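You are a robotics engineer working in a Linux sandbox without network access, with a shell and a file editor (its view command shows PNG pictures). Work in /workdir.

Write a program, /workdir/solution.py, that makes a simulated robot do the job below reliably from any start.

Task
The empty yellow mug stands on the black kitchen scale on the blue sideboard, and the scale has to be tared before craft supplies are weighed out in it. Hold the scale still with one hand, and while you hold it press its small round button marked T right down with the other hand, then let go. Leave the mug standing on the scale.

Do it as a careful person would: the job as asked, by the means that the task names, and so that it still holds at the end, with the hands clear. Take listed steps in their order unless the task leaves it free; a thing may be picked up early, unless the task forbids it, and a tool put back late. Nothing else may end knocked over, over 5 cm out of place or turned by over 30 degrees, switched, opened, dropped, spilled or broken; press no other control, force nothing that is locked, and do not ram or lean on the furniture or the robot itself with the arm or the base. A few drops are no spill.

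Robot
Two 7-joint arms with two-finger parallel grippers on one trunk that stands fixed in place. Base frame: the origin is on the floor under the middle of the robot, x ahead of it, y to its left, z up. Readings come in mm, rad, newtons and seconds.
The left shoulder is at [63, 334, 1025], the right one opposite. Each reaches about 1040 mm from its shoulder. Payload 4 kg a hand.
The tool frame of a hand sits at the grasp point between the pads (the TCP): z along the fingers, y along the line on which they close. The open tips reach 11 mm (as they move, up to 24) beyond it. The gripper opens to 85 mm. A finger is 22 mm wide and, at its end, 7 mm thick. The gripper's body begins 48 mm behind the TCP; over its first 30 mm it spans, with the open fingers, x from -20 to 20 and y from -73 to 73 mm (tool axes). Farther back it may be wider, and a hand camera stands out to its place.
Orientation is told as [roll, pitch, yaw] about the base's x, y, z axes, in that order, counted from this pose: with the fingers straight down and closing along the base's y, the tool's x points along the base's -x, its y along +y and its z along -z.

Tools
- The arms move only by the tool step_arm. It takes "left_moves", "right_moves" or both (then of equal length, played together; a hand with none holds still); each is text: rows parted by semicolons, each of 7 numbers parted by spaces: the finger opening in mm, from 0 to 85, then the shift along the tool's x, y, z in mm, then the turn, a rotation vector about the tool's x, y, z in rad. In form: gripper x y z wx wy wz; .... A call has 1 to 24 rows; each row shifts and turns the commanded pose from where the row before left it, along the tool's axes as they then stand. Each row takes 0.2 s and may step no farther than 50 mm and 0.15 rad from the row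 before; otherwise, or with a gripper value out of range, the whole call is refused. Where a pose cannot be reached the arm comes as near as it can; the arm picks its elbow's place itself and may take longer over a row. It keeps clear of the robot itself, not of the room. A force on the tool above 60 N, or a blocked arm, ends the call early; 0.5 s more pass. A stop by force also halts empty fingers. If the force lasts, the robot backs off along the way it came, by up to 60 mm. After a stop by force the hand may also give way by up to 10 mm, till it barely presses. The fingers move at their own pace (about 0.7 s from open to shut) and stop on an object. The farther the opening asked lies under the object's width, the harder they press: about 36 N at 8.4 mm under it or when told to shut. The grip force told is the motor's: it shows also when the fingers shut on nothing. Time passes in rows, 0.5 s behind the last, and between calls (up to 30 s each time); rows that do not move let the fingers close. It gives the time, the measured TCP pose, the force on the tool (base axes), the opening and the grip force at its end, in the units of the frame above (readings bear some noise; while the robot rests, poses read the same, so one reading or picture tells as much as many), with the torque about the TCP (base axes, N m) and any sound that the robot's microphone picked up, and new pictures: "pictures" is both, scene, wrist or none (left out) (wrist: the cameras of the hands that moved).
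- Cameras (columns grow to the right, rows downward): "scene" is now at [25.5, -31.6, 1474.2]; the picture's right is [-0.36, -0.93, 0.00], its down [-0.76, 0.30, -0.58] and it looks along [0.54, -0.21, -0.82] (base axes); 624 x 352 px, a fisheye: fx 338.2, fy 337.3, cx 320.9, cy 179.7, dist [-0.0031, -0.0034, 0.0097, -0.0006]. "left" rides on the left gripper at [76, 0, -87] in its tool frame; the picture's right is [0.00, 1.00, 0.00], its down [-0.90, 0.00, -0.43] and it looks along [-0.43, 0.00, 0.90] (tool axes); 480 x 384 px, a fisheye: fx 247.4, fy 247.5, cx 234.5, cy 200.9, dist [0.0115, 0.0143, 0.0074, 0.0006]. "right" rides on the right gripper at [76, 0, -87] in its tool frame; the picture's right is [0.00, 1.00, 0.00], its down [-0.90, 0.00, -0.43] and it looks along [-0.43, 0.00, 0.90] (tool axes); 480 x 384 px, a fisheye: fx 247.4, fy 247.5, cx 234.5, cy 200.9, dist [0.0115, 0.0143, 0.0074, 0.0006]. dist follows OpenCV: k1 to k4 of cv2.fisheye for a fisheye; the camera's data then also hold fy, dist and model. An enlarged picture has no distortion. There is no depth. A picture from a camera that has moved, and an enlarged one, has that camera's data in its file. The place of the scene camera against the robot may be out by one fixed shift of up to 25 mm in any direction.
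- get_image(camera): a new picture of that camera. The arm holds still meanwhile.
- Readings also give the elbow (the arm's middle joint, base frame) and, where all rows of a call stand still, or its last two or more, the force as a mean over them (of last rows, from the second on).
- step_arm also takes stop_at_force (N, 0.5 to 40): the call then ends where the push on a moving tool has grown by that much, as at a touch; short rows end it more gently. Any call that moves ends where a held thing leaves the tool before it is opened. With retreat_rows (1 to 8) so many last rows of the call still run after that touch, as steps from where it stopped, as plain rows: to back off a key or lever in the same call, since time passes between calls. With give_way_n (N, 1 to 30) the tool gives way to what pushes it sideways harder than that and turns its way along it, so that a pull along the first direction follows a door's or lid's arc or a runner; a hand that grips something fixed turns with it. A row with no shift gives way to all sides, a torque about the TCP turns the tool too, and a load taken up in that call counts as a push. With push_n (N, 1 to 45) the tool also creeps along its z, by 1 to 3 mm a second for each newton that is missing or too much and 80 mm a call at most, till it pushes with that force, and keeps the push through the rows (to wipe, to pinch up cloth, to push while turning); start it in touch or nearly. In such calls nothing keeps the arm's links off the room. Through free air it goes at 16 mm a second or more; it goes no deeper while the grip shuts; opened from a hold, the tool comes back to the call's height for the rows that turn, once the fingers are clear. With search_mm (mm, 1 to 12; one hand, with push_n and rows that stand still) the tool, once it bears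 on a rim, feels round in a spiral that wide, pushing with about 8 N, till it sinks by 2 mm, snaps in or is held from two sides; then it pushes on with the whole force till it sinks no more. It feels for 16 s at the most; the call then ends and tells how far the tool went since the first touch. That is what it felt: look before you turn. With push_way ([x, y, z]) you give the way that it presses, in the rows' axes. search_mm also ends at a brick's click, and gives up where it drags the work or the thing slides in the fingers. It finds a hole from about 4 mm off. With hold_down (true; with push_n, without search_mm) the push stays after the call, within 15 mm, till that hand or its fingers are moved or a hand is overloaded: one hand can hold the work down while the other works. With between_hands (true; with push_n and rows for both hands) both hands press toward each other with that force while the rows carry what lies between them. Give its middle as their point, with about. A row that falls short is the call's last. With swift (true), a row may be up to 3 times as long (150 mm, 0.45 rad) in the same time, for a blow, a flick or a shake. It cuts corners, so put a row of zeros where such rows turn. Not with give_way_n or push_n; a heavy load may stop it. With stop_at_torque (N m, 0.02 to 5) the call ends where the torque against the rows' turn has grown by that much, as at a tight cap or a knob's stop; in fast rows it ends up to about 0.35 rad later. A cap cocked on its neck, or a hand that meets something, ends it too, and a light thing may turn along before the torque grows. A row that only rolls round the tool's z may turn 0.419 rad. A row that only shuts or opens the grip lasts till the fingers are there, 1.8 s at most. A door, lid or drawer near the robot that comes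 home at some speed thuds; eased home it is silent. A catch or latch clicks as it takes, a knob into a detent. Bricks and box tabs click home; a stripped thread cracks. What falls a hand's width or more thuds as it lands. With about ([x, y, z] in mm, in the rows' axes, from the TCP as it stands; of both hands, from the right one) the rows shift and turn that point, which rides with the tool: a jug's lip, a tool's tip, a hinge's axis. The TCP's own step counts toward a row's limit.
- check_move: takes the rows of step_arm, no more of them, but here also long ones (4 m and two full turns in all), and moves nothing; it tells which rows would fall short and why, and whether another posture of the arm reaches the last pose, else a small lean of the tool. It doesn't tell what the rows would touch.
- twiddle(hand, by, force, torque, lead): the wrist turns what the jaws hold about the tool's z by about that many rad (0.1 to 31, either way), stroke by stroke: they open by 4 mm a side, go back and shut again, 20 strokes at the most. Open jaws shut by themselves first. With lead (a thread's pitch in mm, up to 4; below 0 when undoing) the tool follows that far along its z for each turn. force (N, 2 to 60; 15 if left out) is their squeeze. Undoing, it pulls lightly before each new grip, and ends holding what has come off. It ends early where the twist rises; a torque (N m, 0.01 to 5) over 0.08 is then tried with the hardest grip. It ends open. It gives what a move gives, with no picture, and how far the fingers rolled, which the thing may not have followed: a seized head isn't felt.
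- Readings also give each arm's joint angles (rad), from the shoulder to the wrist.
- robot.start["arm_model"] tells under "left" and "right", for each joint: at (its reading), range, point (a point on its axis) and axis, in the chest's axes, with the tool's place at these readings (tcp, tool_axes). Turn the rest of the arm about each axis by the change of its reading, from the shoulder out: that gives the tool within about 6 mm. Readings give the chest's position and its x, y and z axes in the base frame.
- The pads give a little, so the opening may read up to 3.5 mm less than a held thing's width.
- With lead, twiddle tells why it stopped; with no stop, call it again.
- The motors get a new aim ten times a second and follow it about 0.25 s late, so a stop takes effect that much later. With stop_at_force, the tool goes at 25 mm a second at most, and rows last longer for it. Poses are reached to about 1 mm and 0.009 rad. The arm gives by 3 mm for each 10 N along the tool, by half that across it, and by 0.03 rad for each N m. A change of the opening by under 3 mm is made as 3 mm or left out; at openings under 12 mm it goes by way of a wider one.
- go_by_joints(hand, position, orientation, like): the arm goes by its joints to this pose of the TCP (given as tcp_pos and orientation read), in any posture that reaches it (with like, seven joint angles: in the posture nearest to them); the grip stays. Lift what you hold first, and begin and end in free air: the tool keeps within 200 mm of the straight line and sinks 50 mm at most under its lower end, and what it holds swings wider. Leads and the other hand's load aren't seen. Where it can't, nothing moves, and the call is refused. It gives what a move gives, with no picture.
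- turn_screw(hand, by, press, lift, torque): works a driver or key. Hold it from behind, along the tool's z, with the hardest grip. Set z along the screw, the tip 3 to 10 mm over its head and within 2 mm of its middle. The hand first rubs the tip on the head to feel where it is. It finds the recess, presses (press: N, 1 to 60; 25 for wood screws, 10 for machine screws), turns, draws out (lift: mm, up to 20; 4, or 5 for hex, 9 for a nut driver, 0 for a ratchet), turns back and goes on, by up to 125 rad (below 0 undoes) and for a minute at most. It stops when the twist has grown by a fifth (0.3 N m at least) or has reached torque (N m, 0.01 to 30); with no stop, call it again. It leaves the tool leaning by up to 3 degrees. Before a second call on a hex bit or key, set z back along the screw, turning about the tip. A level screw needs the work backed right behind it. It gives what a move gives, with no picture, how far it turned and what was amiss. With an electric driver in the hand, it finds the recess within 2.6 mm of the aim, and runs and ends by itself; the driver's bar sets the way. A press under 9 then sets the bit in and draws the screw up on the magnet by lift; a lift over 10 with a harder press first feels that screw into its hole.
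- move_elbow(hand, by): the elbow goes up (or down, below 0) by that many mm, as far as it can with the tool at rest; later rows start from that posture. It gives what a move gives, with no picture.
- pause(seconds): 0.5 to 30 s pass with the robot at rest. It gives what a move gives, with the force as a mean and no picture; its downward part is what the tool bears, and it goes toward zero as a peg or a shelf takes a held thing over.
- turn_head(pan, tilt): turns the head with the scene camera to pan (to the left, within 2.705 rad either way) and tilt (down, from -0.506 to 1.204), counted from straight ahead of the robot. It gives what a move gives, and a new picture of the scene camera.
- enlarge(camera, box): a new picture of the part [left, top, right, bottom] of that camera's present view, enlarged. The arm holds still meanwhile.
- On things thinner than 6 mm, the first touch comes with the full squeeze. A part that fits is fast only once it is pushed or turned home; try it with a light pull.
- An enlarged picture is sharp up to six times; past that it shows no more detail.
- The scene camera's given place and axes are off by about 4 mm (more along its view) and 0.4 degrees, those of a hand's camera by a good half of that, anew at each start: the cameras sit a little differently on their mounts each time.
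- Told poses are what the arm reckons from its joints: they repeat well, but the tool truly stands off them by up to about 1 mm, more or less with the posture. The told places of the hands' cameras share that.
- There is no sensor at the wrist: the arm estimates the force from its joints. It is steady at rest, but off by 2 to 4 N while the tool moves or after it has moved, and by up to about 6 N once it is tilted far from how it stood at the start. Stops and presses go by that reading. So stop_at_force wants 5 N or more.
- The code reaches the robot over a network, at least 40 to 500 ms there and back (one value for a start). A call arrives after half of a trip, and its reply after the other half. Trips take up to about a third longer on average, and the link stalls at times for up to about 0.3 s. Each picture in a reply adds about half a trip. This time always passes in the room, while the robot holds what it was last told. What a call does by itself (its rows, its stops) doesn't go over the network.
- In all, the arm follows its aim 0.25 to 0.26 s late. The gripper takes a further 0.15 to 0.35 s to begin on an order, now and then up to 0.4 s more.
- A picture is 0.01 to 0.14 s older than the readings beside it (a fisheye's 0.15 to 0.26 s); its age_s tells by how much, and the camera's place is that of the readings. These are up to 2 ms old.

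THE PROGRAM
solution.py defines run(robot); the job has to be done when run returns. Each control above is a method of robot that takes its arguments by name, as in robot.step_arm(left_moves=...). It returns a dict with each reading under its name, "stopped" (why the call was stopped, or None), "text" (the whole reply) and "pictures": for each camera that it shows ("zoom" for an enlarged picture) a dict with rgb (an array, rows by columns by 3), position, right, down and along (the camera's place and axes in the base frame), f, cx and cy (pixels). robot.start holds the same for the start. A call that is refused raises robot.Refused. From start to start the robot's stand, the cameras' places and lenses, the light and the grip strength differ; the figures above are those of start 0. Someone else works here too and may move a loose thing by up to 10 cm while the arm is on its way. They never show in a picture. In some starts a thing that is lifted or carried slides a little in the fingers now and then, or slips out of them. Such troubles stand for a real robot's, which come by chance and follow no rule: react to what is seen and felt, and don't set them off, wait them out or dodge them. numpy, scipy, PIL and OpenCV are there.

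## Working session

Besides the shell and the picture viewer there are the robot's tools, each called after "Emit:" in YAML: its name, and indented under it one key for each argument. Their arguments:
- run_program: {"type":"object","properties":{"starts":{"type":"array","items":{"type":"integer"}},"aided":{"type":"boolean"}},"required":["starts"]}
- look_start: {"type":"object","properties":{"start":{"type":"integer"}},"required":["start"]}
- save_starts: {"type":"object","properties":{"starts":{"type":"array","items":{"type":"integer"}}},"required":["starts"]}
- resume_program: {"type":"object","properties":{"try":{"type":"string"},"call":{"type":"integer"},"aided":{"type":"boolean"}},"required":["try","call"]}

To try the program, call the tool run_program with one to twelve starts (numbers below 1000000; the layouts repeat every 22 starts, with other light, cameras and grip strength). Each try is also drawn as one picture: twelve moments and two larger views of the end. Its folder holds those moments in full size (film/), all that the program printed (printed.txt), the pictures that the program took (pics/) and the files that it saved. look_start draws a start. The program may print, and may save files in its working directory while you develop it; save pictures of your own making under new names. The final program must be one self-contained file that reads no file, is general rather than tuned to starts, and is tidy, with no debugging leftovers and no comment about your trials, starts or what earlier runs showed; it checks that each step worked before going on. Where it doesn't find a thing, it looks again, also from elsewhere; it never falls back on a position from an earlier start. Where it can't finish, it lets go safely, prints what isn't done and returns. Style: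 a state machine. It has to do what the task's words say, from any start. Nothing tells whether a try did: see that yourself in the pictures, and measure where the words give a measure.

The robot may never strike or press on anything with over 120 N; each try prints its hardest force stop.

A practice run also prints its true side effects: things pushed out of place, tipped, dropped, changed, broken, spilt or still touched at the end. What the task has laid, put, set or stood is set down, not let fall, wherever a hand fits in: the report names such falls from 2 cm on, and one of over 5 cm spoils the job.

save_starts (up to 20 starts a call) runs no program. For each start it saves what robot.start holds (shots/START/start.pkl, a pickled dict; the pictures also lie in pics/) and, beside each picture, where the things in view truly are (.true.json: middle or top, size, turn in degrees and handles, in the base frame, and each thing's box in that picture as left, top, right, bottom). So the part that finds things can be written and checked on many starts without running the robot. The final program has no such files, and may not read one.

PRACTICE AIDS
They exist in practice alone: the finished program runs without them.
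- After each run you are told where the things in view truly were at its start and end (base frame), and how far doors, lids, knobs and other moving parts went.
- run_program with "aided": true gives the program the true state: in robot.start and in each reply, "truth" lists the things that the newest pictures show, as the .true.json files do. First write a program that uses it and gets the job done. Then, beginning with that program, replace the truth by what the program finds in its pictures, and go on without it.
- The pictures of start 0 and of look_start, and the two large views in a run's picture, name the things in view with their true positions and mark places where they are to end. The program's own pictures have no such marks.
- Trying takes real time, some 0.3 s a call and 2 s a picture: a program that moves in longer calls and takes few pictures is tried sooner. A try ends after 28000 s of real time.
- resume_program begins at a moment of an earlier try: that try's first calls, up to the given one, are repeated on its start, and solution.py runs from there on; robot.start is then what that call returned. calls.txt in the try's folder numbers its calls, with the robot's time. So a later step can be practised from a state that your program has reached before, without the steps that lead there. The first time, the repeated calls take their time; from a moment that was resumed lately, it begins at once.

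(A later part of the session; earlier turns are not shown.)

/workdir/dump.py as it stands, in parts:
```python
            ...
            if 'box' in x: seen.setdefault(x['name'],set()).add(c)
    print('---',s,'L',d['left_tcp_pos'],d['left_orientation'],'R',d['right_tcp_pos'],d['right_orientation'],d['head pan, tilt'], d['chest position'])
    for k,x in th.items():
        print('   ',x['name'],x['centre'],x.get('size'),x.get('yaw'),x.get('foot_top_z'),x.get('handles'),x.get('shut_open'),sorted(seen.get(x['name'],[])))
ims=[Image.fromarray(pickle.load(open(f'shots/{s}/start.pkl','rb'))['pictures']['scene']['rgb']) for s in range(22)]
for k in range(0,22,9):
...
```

View /workdir/m.png

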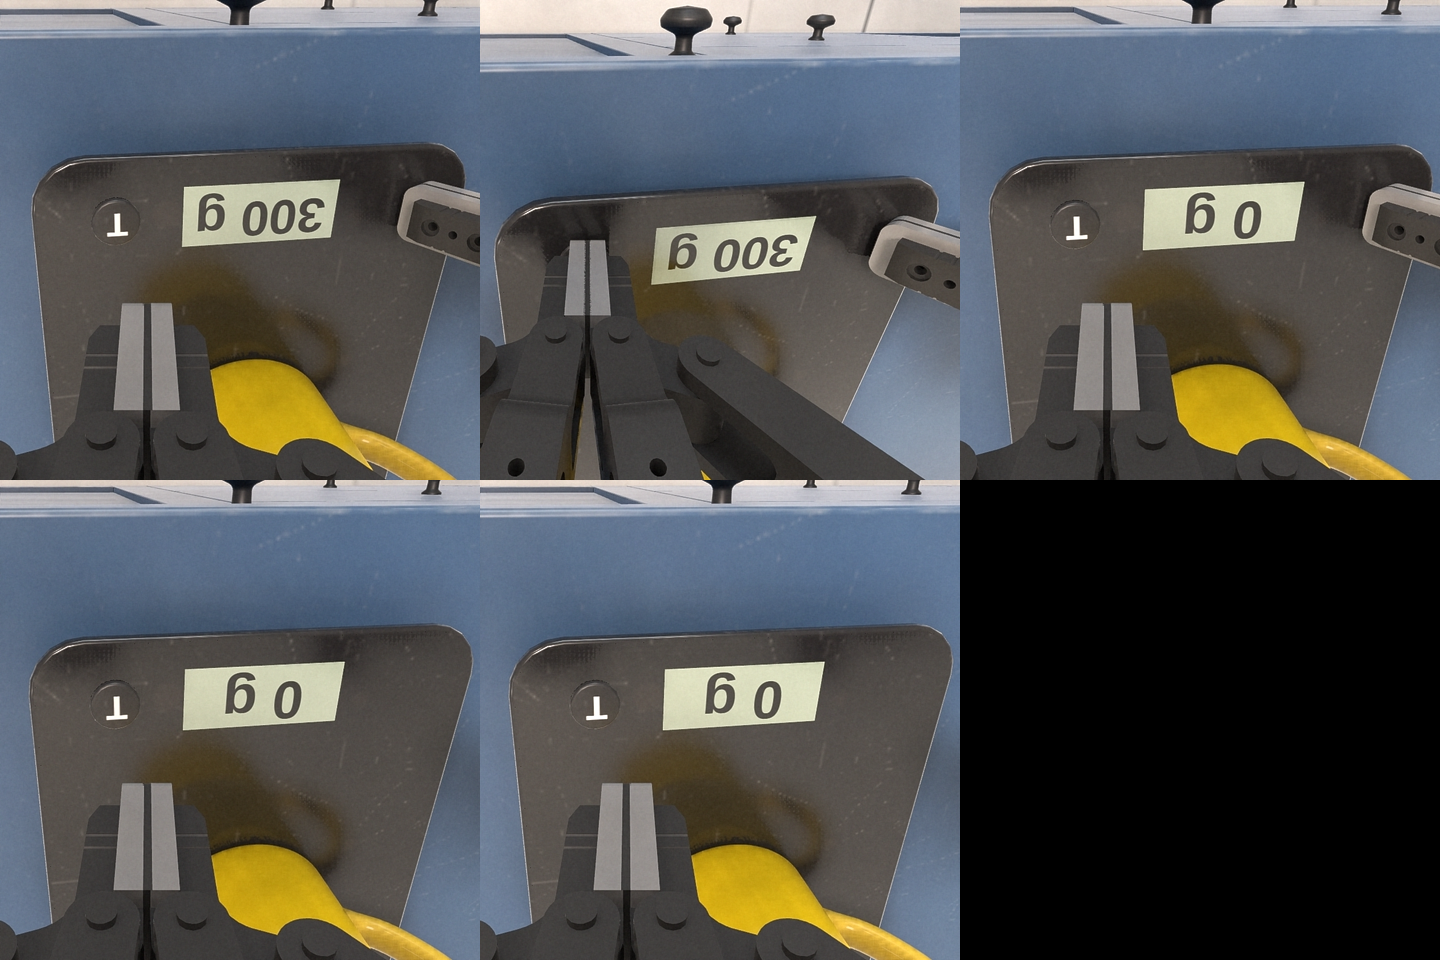

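View /workdir/runs/004_start0/film.png

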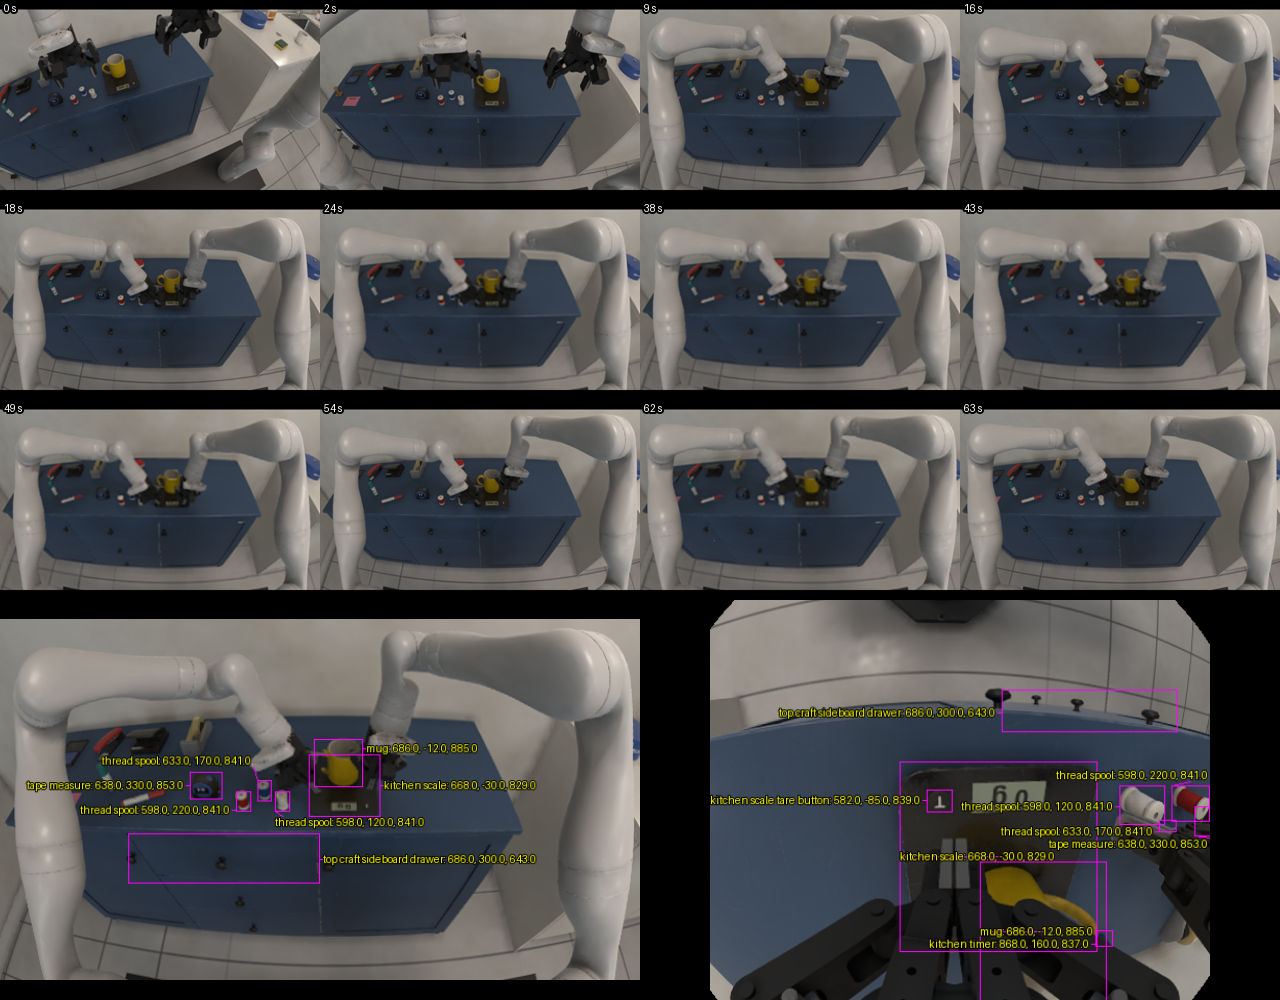

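```bash
cd /workdir; cat > solution.py <<'E'
import numpy as np, cv2, json
from scipy.spatial.transform import Rotation as Rot
R0=np.diag([-1.,1,-1])
def ori(o): return Rot.from_euler('xyz',o).as_matrix()@R0
def nrows(st,hand,p,R,step):
    p0=np.array(st[hand+'_tcp_pos']);Ra=ori(st[hand+'_orientation'])
    rv=Rot.from_matrix(Ra.T@R).as_rotvec()
    return int(max(1,np.ceil(np.linalg.norm(p-p0)/step),np.ceil(np.linalg.norm(rv)/0.14)))
def rows(st,hand,p,R,gap,step=40,n=None):
    p0=np.array(st[hand+'_tcp_pos']);Ra=ori(st[hand+'_orientation'])
    rv=Rot.from_matrix(Ra.T@R).as_rotvec()
    n=n or nrows(st,hand,p,R,step)
    out=[]
    for i in range(n):
        Ri=Ra@Rot.from_rotvec(rv*i/n).as_matrix()
        d=Ri.T@(p-p0)/n
        out.append(' '.join('%.4f'%v for v in [gap,*d,*(rv/n)]))
    return ';'.join(out)
def proj(pic,P):
    q=(P-pic['position'])@np.array([pic['right'],pic['down'],pic['along']]).T
    r=np.hypot(q[0],q[1]); th=np.arctan2(r,q[2])
    return np.array([pic['cx'],pic['cy']])+pic['f']*th*q[:2]/r, np.linalg.norm(q)
T={}
def note(tag,r):
    ch=[]
    for t in r.get('truth',[]):
        k=t['name']
        if k in('kitchen scale','mug','kitchen scale tare button'):
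            if k in T and np.linalg.norm(np.subtract(T[k]['centre'],t['centre']))>2.5: ch.append((k,T[k]['centre'],t['centre'],t.get('yaw')))
            T[k]=t
    print(tag,r['time'],r['stopped'],r['left_tcp_pos'],r['right_tcp_pos'],r['left_ft_force'],r['right_ft_force'],[l for l in r['text'].split('\n') if l.startswith(('heard','row')) or 'short' in l],'MOVED' if ch else '',ch)
    return r
def zoom(robot,cam,pic,P,half):
    c,d=proj(pic,P); h=half*pic['f']/d
    H,W=pic['rgb'].shape[:2]
    box=[int(max(0,c[0]-h)),int(max(0,c[1]-h)),int(min(W,c[0]+h)),int(min(H,c[1]+h))]
    robot.enlarge(camera=cam,box=box)
def run(robot):
    r=note('start',robot.start)
    RL=ori([-0.3,0,0]); RR=ori([0.25,0,0])
    def spots():
        s=T['kitchen scale']; c=np.array(s['centre']); a=np.radians(s['yaw']+90)
        Z=Rot.from_euler('z',a).as_matrix()
        return c+Z@[-86,55,9],c+Z@[-86,-55,12],c+Z@[-86,0,9]
    def both(r,h,back=0,**k):
        hold,but,disp=spots()
        pl=hold-RL[:,2]*23.3+[-back,0,h]; pr=but-RR[:,2]*23.3+[-back,0,h]
        n=max(nrows(r,'left',pl,RL,40),nrows(r,'right',pr,RR,40))
        return robot.step_arm(left_moves=rows(r,'left',pl,RL,0,n=n),right_moves=rows(r,'right',pr,RR,0,n=n),**k)
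    zoom(robot,'scene',r['pictures']['scene'],np.array(T['kitchen scale']['centre']),190)
    r=note('view',both(r,150,pictures='wrist'))
    for c in ('left','right'): zoom(robot,c,r['pictures'][c],spots()[2],130)
    r=note('hover',both(r,55,pictures='wrist'))
    pics=r['pictures']
    for c in ('left','right'): zoom(robot,c,r['pictures'][c],spots()[2],110)
    hold,but,disp=spots()
    r=note('near',robot.step_arm(left_moves=rows(r,'left',hold-RL[:,2]*23.3+[0,0,15],RL,0)))
    r=note('touch',robot.step_arm(left_moves=rows(r,'left',hold-RL[:,2]*23.3+[0,0,-8],RL,0,3),stop_at_force=5))
    r=note('hold',robot.step_arm(left_moves=';'.join(['0 0 0 0 0 0 0']*6),push_n=10,hold_down=True,push_way=list(RL.T@[0,0,-1])))
    hold,but,disp=spots()
    r=note('rnear',robot.step_arm(right_moves=rows(r,'right',but-RR[:,2]*23.3+[0,0,12],RR,0)))
    r=note('press',robot.step_arm(right_moves=rows(r,'right',but-RR[:,2]*23.3+[0,0,-8],RR,0,2),stop_at_force=8))
    print(r['text'])
    r=note('up',robot.step_arm(right_moves=rows(r,'right',but-RR[:,2]*23.3+[0,0,55],RR,0),pictures='wrist'))
    zoom(robot,'right',r['pictures']['right'],disp,110)
    r=note('end',both(r,150))
E
```

```text
(no output)
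```

Emit:
run_program:
  starts: [1,2,3,4,5,6,7,8,9,10,11,12]
  aided: true

```text
start 1: the program ran to its end; ended at 15 s after 15 calls; force stops 0; side effects: none; picture: runs/005_start1/film.png
truly, at the start (base frame, mm): kitchen scale middle [668.0, 70.0, 829.0], turned -90.0 degrees; kitchen scale tare button middle [582.0, 15.0, 839.0], slid to -0.0 (shut 0.0, open 2.0); thread spool middle [598.0, 220.0, 841.0], turned 90.0 degrees
truly, at the end (base frame, mm): kitchen scale middle [668.0, 70.0, 829.0], turned -90.0 degrees; kitchen scale tare button middle [582.0, 15.0, 839.0], slid to -0.0 (shut 0.0, open 2.0); mug middle [686.0, 88.0, 885.0], turned 90.0 degrees; thread spool middle [598.0, 220.0, 841.0], turned 90.0 degrees; thread spool middle [633.0, 270.0, 841.0], turned 90.0 degrees; thread spool middle [598.0, 320.0, 841.0], turned 90.0 degrees; tape measure middle [638.0, 430.0, 853.0], turned -90.0 degrees; dial middle [868.0, 260.0, 868.0], turned to 0.0 degrees (shut 0.0, open 355.0); kitchen timer middle [868.0, 260.0, 837.0], turned -90.0 degrees
truly, parts that move: kitchen scale tare button slides from 0 (shut) to 2 (open) mm: -0 at the start, -0 to 1.5 on the way, -0 at the end; dial turns from 0 (shut) to 355 (open) degrees: 0 at the start, 0 to 0 on the way, 0 at the end; top craft sideboard drawer slides from 0 (shut) to 368 (open) mm: 0 at the start, 0 to 0 on the way, 0 at the end
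start 0.0 None [344.4, 151.8, 1193.1] [354.8, -125.9, 1169.1] [0.0, 0.0, 0.0] [0.0, 0.0, 0.0] []  []
view 2.3 None [581.8, 131.4, 1010.5] [582.1, 9.0, 1013.8] [0.7, 0.4, 1.5] [1.8, -0.5, -1.3] []  []
hover 4.0 None [582.0, 132.1, 915.2] [581.9, 8.8, 918.3] [-0.3, -1.2, 0.6] [-0.5, 0.2, -1.6] []  []
near 5.2 None [583.1, 131.9, 876.1] [582.0, 8.9, 918.6] [-0.2, 0.2, 1.8] [0.5, -1.1, -1.8] []  []
touch 7.0 stopped in row 6 (left hand): the force on the tool changed by as much as was asked; the commanded pose now lies on the row's line, as far along as the tool got [582.1, 132.1, 862.2] [582.1, 8.9, 918.5] [0.0, -0.7, 2.2] [0.6, -1.1, -1.5] []  []
hold 8.8 None [582.0, 132.1, 862.1] [581.9, 8.9, 918.7] [-2.6, 0.6, 11.4] [0.6, -1.1, -1.6] []  []
rnear 9.8 None [582.0, 132.1, 862.1] [581.8, 9.3, 875.6] [-1.7, 0.1, 9.4] [0.5, -0.6, -0.8] []  []
press 12.5 stopped in row 11 (right hand): the force on the tool changed by as much as was asked; the commanded pose now lies on the row's line, as far along as the tool got [582.0, 132.1, 862.1] [582.1, 8.6, 862.9] [-1.9, 0.2, 9.5] [3.4, -0.1, 1.6] ['heard: click']  []
time: 12.5
left_tcp_pos: [582.0, 132.1, 862.1]
left_orientation: [-0.3, -0.004, 0.004]
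left_ft_force: [-1.9, 0.2, 9.5]
left_still pressing with: 10
left_torque: [0.13, 0.23, -0.05]
left_finger_gap: 0.0
left_grip_force: 17.8
left_joint angles: [-0.075, 0.78, -0.483, 1.464, 0.059, 0.873, 2.834]
left_elbow: [352.0, 357.9, 1325.8]
right_tcp_pos: [582.1, 8.6, 862.9]
right_orientation: [0.248, 0.002, -0.003]
right_ft_force: [3.4, -0.1, 1.6]
right_torque: [0.04, 0.24, 0.17]
right_finger_gap: 0.0
right_grip_force: 16.1
right_joint angles: [0.445, 0.822, -0.035, 1.243, -0.237, 0.977, 2.793]
right_elbow: [340.1, -202.1, 1311.0]
right joints allow a turn about the tool's z of: [6.283, -1.047]
chest position: [-0.2, -0.1, 1024.8]
chest axes: [[1.0, 0.0, 0.0003], [0.0, 1.0, 0.0], [-0.0003, 0.0, 1.0]]
head pan, tilt: [0.335, 1.014]
heard: click
stopped in row 11 (right hand): the force on the tool changed by as much as was asked; the commanded pose now lies on the row's line, as far along as the tool got
up 13.5 None [582.0, 132.0, 862.1] [581.4, 9.2, 918.1] [-2.0, 0.6, 10.0] [-0.5, -0.2, -1.6] []  []
end 15.2 None [582.1, 131.6, 1005.6] [582.3, 8.6, 1013.1] [1.5, -1.2, 1.0] [-0.5, -0.6, -0.8] []  []

start 2: the program ran to its end; ended at 17 s after 15 calls; force stops 0; side effects: none; picture: runs/005_start2/film.png
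truly, at the start (base frame, mm): kitchen scale middle [668.0, 20.0, 829.0], turned -90.0 degrees; kitchen scale tare button middle [582.0, -35.0, 839.0], slid to -0.0 (shut 0.0, open 2.0); thread spool middle [598.0, 170.0, 841.0], turned 90.0 degrees; thread spool middle [598.0, 270.0, 841.0], turned 90.0 degrees; thread spool middle [633.0, 220.0, 841.0], turned 90.0 degrees
truly, at the end (base frame, mm): kitchen scale middle [668.0, 20.0, 829.0], turned -90.0 degrees; kitchen scale tare button middle [582.0, -35.0, 839.0], slid to -0.0 (shut 0.0, open 2.0); mug middle [686.0, 38.0, 885.0], turned 90.0 degrees; thread spool middle [598.0, 170.0, 841.0], turned 90.0 degrees; thread spool middle [633.0, 220.0, 841.0], turned 90.0 degrees; thread spool middle [598.0, 270.0, 841.0], turned 90.0 degrees; tape measure middle [638.0, 380.0, 853.0], turned -90.0 degrees; dial middle [868.0, 210.0, 868.0], turned to 0.0 degrees (shut 0.0, open 355.0); kitchen timer middle [868.0, 210.0, 837.0], turned -90.0 degrees
truly, parts that move: kitchen scale tare button slides from 0 (shut) to 2 (open) mm: -0 at the start, -0 to 1.6 on the way, -0 at the end; dial turns from 0 (shut) to 355 (open) degrees: 0 at the start, 0 to 0 on the way, 0 at the end; top craft sideboard drawer slides from 0 (shut) to 368 (open) mm: 0 at the start, 0 to 0 on the way, 0 at the end
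start 0.0 None [341.4, 158.4, 1176.8] [341.8, -157.2, 1195.9] [0.0, 0.0, 0.0] [0.0, 0.0, 0.0] []  []
view 3.3 None [581.8, 82.0, 1009.9] [581.4, -40.6, 1013.8] [0.0, 3.4, 0.6] [-0.6, -0.5, -1.0] []  []
hover 5.6 None [581.3, 81.6, 915.4] [583.3, -40.8, 917.7] [-1.7, 3.4, 1.0] [0.8, -0.4, -0.2] []  []
near 6.9 None [582.2, 81.2, 875.0] [583.2, -40.8, 918.2] [-0.7, 2.8, 2.0] [0.9, -0.5, -0.4] []  []
touch 8.8 stopped in row 7 (left hand): the force on the tool changed by as much as was asked; the commanded pose now lies on the row's line, as far along as the tool got [582.2, 82.2, 861.2] [583.3, -40.8, 918.1] [-2.6, 2.8, 3.6] [1.0, -0.3, -0.1] []  []
hold 10.7 None [582.2, 82.1, 861.2] [583.2, -40.8, 918.2] [-4.5, 3.9, 9.4] [0.9, -0.4, -0.2] []  []
rnear 11.6 None [582.2, 82.1, 861.2] [581.9, -41.1, 875.7] [-4.6, 3.9, 9.6] [0.0, -0.5, 0.0] []  []
press 14.5 stopped in row 11 (right hand): the force on the tool changed by as much as was asked; the commanded pose now lies on the row's line, as far along as the tool got [582.2, 82.1, 861.1] [581.9, -40.1, 863.1] [-5.0, 4.2, 10.9] [0.6, 0.1, 2.1] ['heard: click']  []
time: 14.5
left_tcp_pos: [582.2, 82.1, 861.1]
left_orientation: [-0.305, 0.0, 0.0]
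left_ft_force: [-5.0, 4.2, 10.9]
left_still pressing with: 10
left_torque: [-0.2, -0.17, 0.29]
left_finger_gap: 0.0
left_grip_force: 20.8
left_joint angles: [0.082, 0.784, -0.367, 1.415, -0.042, 0.876, 2.833]
left_elbow: [355.1, 311.9, 1324.9]
right_tcp_pos: [581.9, -40.1, 863.1]
right_orientation: [0.244, 0.0, -0.005]
right_ft_force: [0.6, 0.1, 2.1]
right_torque: [-0.05, 0.07, 0.02]
right_finger_gap: 0.0
right_grip_force: 18.1
right_joint angles: [0.34, 0.78, -0.091, 1.333, -0.199, 0.941, 2.845]
right_elbow: [341.0, -237.1, 1324.1]
right joints allow a turn about the tool's z of: [6.283, -1.047]
chest position: [-0.2, 0.0, 1024.8]
chest axes: [[1.0, 0.0, 0.0003], [0.0, 1.0, 0.0], [-0.0003, 0.0, 1.0]]
head pan, tilt: [-0.047, 1.072]
heard: click
stopped in row 11 (right hand): the force on the tool changed by as much as was asked; the commanded pose now lies on the row's line, as far along as the tool got
up 15.4 None [582.2, 82.1, 861.2] [582.2, -41.0, 917.8] [-4.4, 4.0, 9.2] [0.5, -0.8, -1.1] []  []
end 17.0 None [582.1, 81.3, 1006.9] [582.4, -41.2, 1013.0] [-2.1, 3.0, 0.3] [-0.8, -0.5, -1.4] []  []

start 3: the program ran to its end; ended at 15 s after 15 calls; force stops 0; side effects: none; picture: runs/005_start3/film.png
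truly, at the start (base frame, mm): kitchen scale middle [668.0, -30.0, 829.0], turned -90.0 degrees; thread spool middle [598.0, 120.0, 841.0], turned 90.0 degrees; thread spool middle [598.0, 220.0, 841.0], turned 90.0 degrees
truly, at the end (base frame, mm): kitchen scale middle [668.0, -30.0, 829.0], turned -90.0 degrees; kitchen scale tare button middle [582.0, -85.0, 839.0], slid to -0.0 (shut 0.0, open 2.0); mug middle [686.0, -12.0, 885.0], turned 90.0 degrees; thread spool middle [598.0, 120.0, 841.0], turned 90.0 degrees; thread spool middle [633.0, 170.0, 841.0], turned 90.0 degrees; thread spool middle [598.0, 220.0, 841.0], turned 90.0 degrees; tape measure middle [638.0, 330.0, 853.0], turned -90.0 degrees; dial middle [868.0, 160.0, 868.0], turned to 0.0 degrees (shut 0.0, open 355.0); kitchen timer middle [868.0, 160.0, 837.0], turned -90.0 degrees
truly, parts that move: kitchen scale tare button slides from 0 (shut) to 2 (open) mm: -0 at the start, -0 to 1.4 on the way, -0 at the end; dial turns from 0 (shut) to 355 (open) degrees: 0 at the start, 0 to 0 on the way, 0 at the end; top craft sideboard drawer slides from 0 (shut) to 368 (open) mm: 0 at the start, 0 to 0 on the way, 0 at the end
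start 0.0 None [358.5, 113.9, 1194.4] [331.2, -177.6, 1207.9] [0.0, 0.0, 0.0] [0.0, 0.0, 0.0] []  []
view 2.5 None [581.6, 31.8, 1010.9] [582.6, -91.2, 1014.5] [-0.8, 0.6, 0.6] [1.0, -0.2, 2.0] []  []
hover 4.0 None [582.3, 31.6, 914.6] [581.2, -91.0, 917.5] [0.4, 0.1, 0.3] [1.8, -0.4, 0.6] []  []
near 5.2 None [581.7, 32.4, 874.9] [581.5, -91.2, 917.8] [-1.0, -0.6, -0.6] [1.7, -0.8, 1.1] []  []
touch 7.2 stopped in row 7 (left hand): the force on the tool changed by as much as was asked; the commanded pose now lies on the row's line, as far along as the tool got [582.1, 31.7, 861.7] [581.5, -91.2, 917.7] [0.0, 0.7, 1.8] [2.0, -0.5, 1.2] []  []
hold 9.0 None [582.1, 31.7, 861.6] [581.3, -91.2, 917.9] [-2.3, 2.2, 9.9] [2.1, -0.4, 1.1] []  []
rnear 10.0 None [582.1, 31.7, 861.6] [582.4, -91.3, 875.3] [-2.5, 2.3, 10.2] [0.8, 0.1, 0.0] []  []
press 12.7 stopped in row 10 (right hand): the force on the tool changed by as much as was asked; the commanded pose now lies on the row's line, as far along as the tool got [582.1, 31.7, 861.6] [582.2, -90.1, 863.4] [-2.4, 2.1, 9.9] [1.5, -0.3, 3.2] ['heard: click']  []
time: 12.7
left_tcp_pos: [582.1, 31.7, 861.6]
left_orientation: [-0.302, -0.003, 0.003]
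left_ft_force: [-2.4, 2.1, 9.9]
left_still pressing with: 10
left_torque: [0.06, 0.16, 0.14]
left_finger_gap: 0.0
left_grip_force: 18.2
left_joint angles: [0.271, 0.789, -0.192, 1.353, -0.18, 0.895, 2.845]
left_elbow: [347.9, 256.1, 1322.0]
right_tcp_pos: [582.2, -90.1, 863.4]
right_orientation: [0.25, 0.004, -0.005]
right_ft_force: [1.5, -0.3, 3.2]
right_torque: [-0.03, 0.13, -0.1]
right_finger_gap: 0.0
right_grip_force: 20.2
right_joint angles: [0.164, 0.763, -0.246, 1.398, -0.084, 0.918, 2.847]
right_elbow: [346.0, -288.0, 1330.2]
right joints allow a turn about the tool's z of: [6.283, -1.047]
chest position: [-0.2, 0.0, 1024.7]
chest axes: [[1.0, 0.0, 0.0003], [0.0, 1.0, 0.0], [-0.0003, 0.0, 1.0]]
head pan, tilt: [-0.023, 0.74]
heard: click
stopped in row 10 (right hand): the force on the tool changed by as much as was asked; the commanded pose now lies on the row's line, as far along as the tool got
up 13.7 None [582.1, 31.7, 861.6] [581.1, -90.9, 917.8] [-1.9, 2.3, 9.4] [1.5, 0.0, 1.4] []  []
end 15.2 None [582.1, 32.2, 1004.4] [582.5, -91.5, 1013.6] [0.0, -1.2, -0.4] [0.8, 1.6, -0.5] []  []

start 4: the program ran to its end; ended at 15 s after 15 calls; force stops 0; side effects: none; picture: runs/005_start4/film.png
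truly, at the start (base frame, mm): kitchen scale middle [668.0, 70.0, 829.0], turned -90.0 degrees; kitchen scale tare button middle [582.0, 15.0, 839.0], slid to -0.0 (shut 0.0, open 2.0); thread spool middle [598.0, 220.0, 841.0], turned 90.0 degrees
truly, at the end (base frame, mm): kitchen scale middle [668.0, 70.0, 829.0], turned -90.0 degrees; kitchen scale tare button middle [582.0, 15.0, 839.0], slid to -0.0 (shut 0.0, open 2.0); mug middle [686.0, 88.0, 885.0], turned 90.0 degrees; thread spool middle [598.0, 220.0, 841.0], turned 90.0 degrees; thread spool middle [633.0, 270.0, 841.0], turned 90.0 degrees; thread spool middle [598.0, 320.0, 841.0], turned 90.0 degrees; tape measure middle [638.0, 430.0, 853.0], turned -90.0 degrees; dial middle [868.0, 260.0, 868.0], turned to 0.0 degrees (shut 0.0, open 355.0); kitchen timer middle [868.0, 260.0, 837.0], turned -90.0 degrees
truly, parts that move: kitchen scale tare button slides from 0 (shut) to 2 (open) mm: -0 at the start, -0 to 1.4 on the way, -0 at the end; dial turns from 0 (shut) to 355 (open) degrees: 0 at the start, 0 to 0 on the way, 0 at the end; top craft sideboard drawer slides from 0 (shut) to 368 (open) mm: 0 at the start, 0 to 0 on the way, 0 at the end
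start 0.0 None [339.6, 162.4, 1192.7] [356.7, -119.5, 1157.0] [0.0, 0.0, 0.0] [0.0, 0.0, 0.0] []  []
view 2.4 None [582.2, 131.5, 1009.8] [582.1, 8.8, 1013.1] [1.5, -1.9, 2.3] [1.2, -0.7, -0.7] []  []
hover 3.9 None [581.0, 131.2, 915.9] [582.6, 9.5, 919.4] [-0.7, -1.8, 2.4] [0.0, 0.5, 1.5] []  []
near 5.2 None [582.5, 132.7, 875.0] [582.3, 9.3, 918.9] [-0.2, -1.1, 2.0] [0.2, 0.7, 1.3] []  []
touch 7.3 stopped in row 8 (left hand): the force on the tool changed by as much as was asked; the commanded pose now lies on the row's line, as far along as the tool got [582.4, 132.3, 861.9] [582.4, 9.1, 918.7] [-1.1, -1.3, 3.0] [0.2, 0.6, 1.2] []  []
hold 9.0 None [582.4, 132.3, 861.8] [582.3, 9.1, 918.9] [-3.2, -0.2, 10.6] [0.2, 0.6, 1.2] []  []
rnear 10.0 None [582.4, 132.3, 861.8] [582.1, 9.0, 875.8] [-3.4, 0.0, 10.9] [0.2, 1.5, 1.9] []  []
press 12.8 stopped in row 11 (right hand): the force on the tool changed by as much as was asked; the commanded pose now lies on the row's line, as far along as the tool got [582.4, 132.3, 861.8] [581.8, 9.5, 863.0] [-3.2, -0.4, 10.7] [1.3, 1.2, 3.8] ['heard: click']  []
time: 12.8
left_tcp_pos: [582.4, 132.3, 861.8]
left_orientation: [-0.304, -0.004, -0.003]
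left_ft_force: [-3.2, -0.4, 10.7]
left_still pressing with: 10
left_torque: [0.4, -0.05, -0.07]
left_finger_gap: 0.0
left_grip_force: 18.9
left_joint angles: [-0.072, 0.778, -0.473, 1.463, 0.042, 0.874, 2.855]
left_elbow: [351.9, 356.9, 1326.1]
right_tcp_pos: [581.8, 9.5, 863.0]
right_orientation: [0.251, 0.006, -0.002]
right_ft_force: [1.3, 1.2, 3.8]
right_torque: [-0.2, 0.11, 0.2]
right_finger_gap: 0.0
right_grip_force: 16.6
right_joint angles: [0.405, 0.829, -0.115, 1.237, -0.169, 0.972, 2.749]
right_elbow: [347.1, -213.0, 1310.1]
right joints allow a turn about the tool's z of: [6.283, -1.047]
chest position: [-0.3, 0.0, 1024.8]
chest axes: [[1.0, 0.0, 0.0003], [0.0, 1.0, 0.0], [-0.0003, 0.0, 1.0]]
head pan, tilt: [-0.188, 0.649]
heard: click
stopped in row 11 (right hand): the force on the tool changed by as much as was asked; the commanded pose now lies on the row's line, as far along as the tool got
up 13.8 None [582.4, 132.3, 861.8] [581.5, 9.3, 917.4] [-3.3, -0.4, 10.7] [-0.3, -0.7, -2.0] []  []
end 15.3 None [581.9, 130.6, 1006.0] [582.3, 9.0, 1013.5] [-0.5, -2.2, -0.2] [0.5, -0.5, -1.2] []  []

start 5: the program ran to its end; ended at 16 s after 15 calls; force stops 0; side effects: none; picture: runs/005_start5/film.png
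truly, at the start (base frame, mm): kitchen scale middle [668.0, 20.0, 829.0], turned -90.0 degrees; kitchen scale tare button middle [582.0, -35.0, 839.0], slid to -0.0 (shut 0.0, open 2.0); thread spool middle [598.0, 170.0, 841.0], turned 90.0 degrees; thread spool middle [598.0, 270.0, 841.0], turned 90.0 degrees; thread spool middle [633.0, 220.0, 841.0], turned 90.0 degrees
truly, at the end (base frame, mm): kitchen scale middle [668.0, 20.0, 829.0], turned -90.0 degrees; kitchen scale tare button middle [582.0, -35.0, 839.0], slid to -0.0 (shut 0.0, open 2.0); mug middle [686.0, 38.0, 885.0], turned 90.0 degrees; thread spool middle [598.0, 170.0, 841.0], turned 90.0 degrees; thread spool middle [633.0, 220.0, 841.0], turned 90.0 degrees; thread spool middle [598.0, 270.0, 841.0], turned 90.0 degrees; tape measure middle [638.0, 380.0, 853.0], turned -90.0 degrees; dial middle [868.0, 210.0, 868.0], turned to 0.0 degrees (shut 0.0, open 355.0); kitchen timer middle [868.0, 210.0, 837.0], turned -90.0 degrees
truly, parts that move: kitchen scale tare button slides from 0 (shut) to 2 (open) mm: -0 at the start, -0 to 1.6 on the way, -0 at the end; dial turns from 0 (shut) to 355 (open) degrees: 0 at the start, 0 to 0 on the way, 0 at the end; top craft sideboard drawer slides from 0 (shut) to 368 (open) mm: 0 at the start, 0 to 0 on the way, 0 at the end
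start 0.0 None [345.9, 147.2, 1159.1] [356.1, -121.9, 1163.2] [0.0, 0.0, 0.0] [0.0, 0.0, 0.0] []  []
view 2.3 None [582.8, 81.9, 1010.3] [582.1, -41.2, 1013.9] [-0.7, -0.4, -0.3] [-1.5, 0.2, 0.1] []  []
hover 3.9 None [581.7, 82.1, 915.0] [581.5, -40.2, 917.8] [-0.2, -0.8, 1.4] [-0.9, 0.5, 0.4] []  []
near 5.0 None [581.7, 81.9, 876.0] [581.5, -40.1, 918.1] [0.0, 0.2, 0.6] [-0.7, 0.1, 0.8] []  []
touch 7.0 stopped in row 8 (left hand): the force on the tool changed by as much as was asked; the commanded pose now lies on the row's line, as far along as the tool got [582.1, 82.9, 861.3] [581.4, -40.2, 918.0] [0.1, -0.5, 2.0] [-0.7, 0.3, 0.6] []  []
hold 8.8 None [582.1, 82.7, 861.1] [581.3, -40.1, 918.1] [-2.2, 0.7, 10.8] [-0.8, 0.3, 0.7] []  []
rnear 9.8 None [582.1, 82.7, 861.1] [582.4, -41.1, 876.0] [-2.4, 0.8, 11.0] [-1.7, 0.9, 0.1] []  []
press 12.6 stopped in row 11 (right hand): the force on the tool changed by as much as was asked; the commanded pose now lies on the row's line, as far along as the tool got [582.1, 82.7, 861.1] [582.4, -40.2, 862.7] [-1.7, 0.4, 9.2] [-1.8, 2.3, 1.4] ['heard: click']  []
time: 12.6
left_tcp_pos: [582.1, 82.7, 861.1]
left_orientation: [-0.3, -0.005, -0.003]
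left_ft_force: [-1.7, 0.4, 9.2]
left_still pressing with: 10
left_torque: [-0.15, 0.05, 0.1]
left_finger_gap: 0.0
left_grip_force: 18.1
left_joint angles: [0.061, 0.789, -0.408, 1.417, 0.007, 0.871, 2.8]
left_elbow: [356.9, 317.9, 1323.0]
right_tcp_pos: [582.4, -40.2, 862.7]
right_orientation: [0.251, 0.002, -0.002]
right_ft_force: [-1.8, 2.3, 1.4]
right_torque: [-0.29, -0.3, 0.03]
right_finger_gap: 0.0
right_grip_force: 16.2
right_joint angles: [0.333, 0.782, -0.094, 1.333, -0.206, 0.941, 2.857]
right_elbow: [341.9, -238.1, 1324.1]
right joints allow a turn about the tool's z of: [6.283, -1.047]
chest position: [-0.3, 0.1, 1025.0]
chest axes: [[1.0, 0.0, 0.0002], [0.0, 1.0, 0.0], [-0.0002, 0.0, 1.0]]
head pan, tilt: [0.037, 0.597]
heard: click
stopped in row 11 (right hand): the force on the tool changed by as much as was asked; the commanded pose now lies on the row's line, as far along as the tool got
up 13.7 None [582.1, 82.7, 861.1] [581.4, -40.8, 918.0] [-1.7, 0.4, 10.1] [-1.7, 0.0, -1.1] []  []
end 15.5 None [582.0, 81.2, 1004.7] [581.4, -39.9, 1013.5] [-0.6, -0.6, 0.0] [-1.2, 0.8, -0.9] []  []

start 6: the program ran to its end; ended at 16 s after 15 calls; force stops 0; side effects: none; picture: runs/005_start6/film.png
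truly, at the start (base frame, mm): kitchen scale middle [668.0, -30.0, 829.0], turned -90.0 degrees; kitchen scale tare button middle [582.0, -85.0, 839.0], slid to -0.0 (shut 0.0, open 2.0); thread spool middle [598.0, 120.0, 841.0], turned 90.0 degrees; thread spool middle [598.0, 220.0, 841.0], turned 90.0 degrees; thread spool middle [633.0, 170.0, 841.0], turned 90.0 degrees; tape measure middle [638.0, 330.0, 853.0], turned -90.0 degrees; mug middle [686.0, -12.0, 885.0], turned 90.0 degrees
truly, at the end (base frame, mm): kitchen scale middle [668.0, -30.0, 829.0], turned -90.0 degrees; kitchen scale tare button middle [582.0, -85.0, 839.0], slid to -0.0 (shut 0.0, open 2.0); mug middle [686.0, -12.0, 885.0], turned 90.0 degrees; thread spool middle [598.0, 120.0, 841.0], turned 90.0 degrees; thread spool middle [633.0, 170.0, 841.0], turned 90.0 degrees; thread spool middle [598.0, 220.0, 841.0], turned 90.0 degrees; tape measure middle [638.0, 330.0, 853.0], turned -90.0 degrees; dial middle [868.0, 160.0, 868.0], turned to 0.0 degrees (shut 0.0, open 355.0); kitchen timer middle [868.0, 160.0, 837.0], turned -90.0 degrees
truly, parts that move: kitchen scale tare button slides from 0 (shut) to 2 (open) mm: -0 at the start, -0 to 1.6 on the way, -0 at the end; dial turns from 0 (shut) to 355 (open) degrees: 0 at the start, 0 to 0 on the way, 0 at the end; top craft sideboard drawer slides from 0 (shut) to 368 (open) mm: 0 at the start, 0 to 0 on the way, 0 at the end
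start 0.0 None [431.1, 159.5, 1126.7] [421.0, -186.7, 1118.5] [0.0, 0.0, 0.0] [0.0, 0.0, 0.0] []  []
view 2.6 None [581.5, 32.1, 1011.4] [581.4, -91.9, 1014.7] [-1.4, 0.9, -0.7] [2.3, -1.4, 0.3] []  []
hover 4.8 None [581.8, 31.4, 914.7] [582.7, -89.9, 917.8] [-0.3, 3.7, 0.9] [1.2, -1.9, 0.4] []  []
near 5.9 None [582.0, 31.8, 875.1] [582.7, -90.0, 917.9] [-2.1, 1.2, -0.1] [0.0, -1.5, 0.3] []  []
touch 7.8 stopped in row 7 (left hand): the force on the tool changed by as much as was asked; the commanded pose now lies on the row's line, as far along as the tool got [582.2, 31.6, 862.1] [582.7, -90.0, 917.9] [-1.5, 1.4, 0.5] [0.4, -1.8, 0.1] []  []
hold 9.5 None [582.4, 31.4, 862.0] [582.5, -89.9, 918.1] [-4.8, 3.6, 11.3] [0.4, -1.8, 0.1] []  []
rnear 10.5 None [582.4, 31.4, 862.0] [581.7, -90.8, 875.3] [-4.6, 3.4, 10.3] [-0.3, -0.4, 0.4] []  []
press 13.0 stopped in row 10 (right hand): the force on the tool changed by as much as was asked; the commanded pose now lies on the row's line, as far along as the tool got [582.4, 31.4, 862.0] [582.3, -90.4, 863.3] [-4.2, 3.2, 9.9] [2.5, -1.3, 3.0] ['heard: click']  []
time: 13.0
left_tcp_pos: [582.4, 31.4, 862.0]
left_orientation: [-0.304, -0.004, 0.0]
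left_ft_force: [-4.2, 3.2, 9.9]
left_still pressing with: 10
left_torque: [-0.02, -0.17, 0.15]
left_finger_gap: 0.0
left_grip_force: 21.2
left_joint angles: [0.143, 0.827, -0.436, 1.346, 0.052, 0.887, 2.684]
left_elbow: [365.1, 291.9, 1312.0]
right_tcp_pos: [582.3, -90.4, 863.3]
right_orientation: [0.249, 0.0, 0.004]
right_ft_force: [2.5, -1.3, 3.0]
right_torque: [0.21, 0.49, -0.1]
right_finger_gap: 0.0
right_grip_force: 21.5
right_joint angles: [-0.087, 0.876, -0.747, 1.388, 0.396, 0.958, 2.508]
right_elbow: [379.0, -365.0, 1298.0]
right joints allow a turn about the tool's z of: [6.283, -0.873]
chest position: [-0.3, 0.1, 1024.9]
chest axes: [[1.0, 0.0, 0.0003], [0.0, 1.0, 0.0], [-0.0003, 0.0, 1.0]]
head pan, tilt: [-0.599, 0.602]
heard: click
stopped in row 10 (right hand): the force on the tool changed by as much as was asked; the commanded pose now lies on the row's line, as far along as the tool got
up 14.0 None [582.4, 31.4, 862.0] [582.0, -92.0, 917.6] [-4.3, 3.3, 10.0] [2.1, -0.4, 0.0] []  []
end 16.2 None [581.8, 31.1, 1003.0] [582.7, -90.4, 1012.9] [-0.5, 1.3, 0.6] [0.4, -1.7, 0.2] []  []

start 7: the program ran to its end; ended at 17 s after 15 calls; force stops 0; side effects: none; picture: runs/005_start7/film.png
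truly, at the start (base frame, mm): kitchen scale middle [668.0, 70.0, 829.0], turned -90.0 degrees; kitchen scale tare button middle [582.0, 15.0, 839.0], slid to -0.0 (shut 0.0, open 2.0); thread spool middle [598.0, 320.0, 841.0], turned 90.0 degrees; thread spool middle [598.0, 220.0, 841.0], turned 90.0 degrees; thread spool middle [633.0, 270.0, 841.0], turned 90.0 degrees; tape measure middle [638.0, 430.0, 853.0], turned -90.0 degrees; mug middle [686.0, 88.0, 885.0], turned 90.0 degrees
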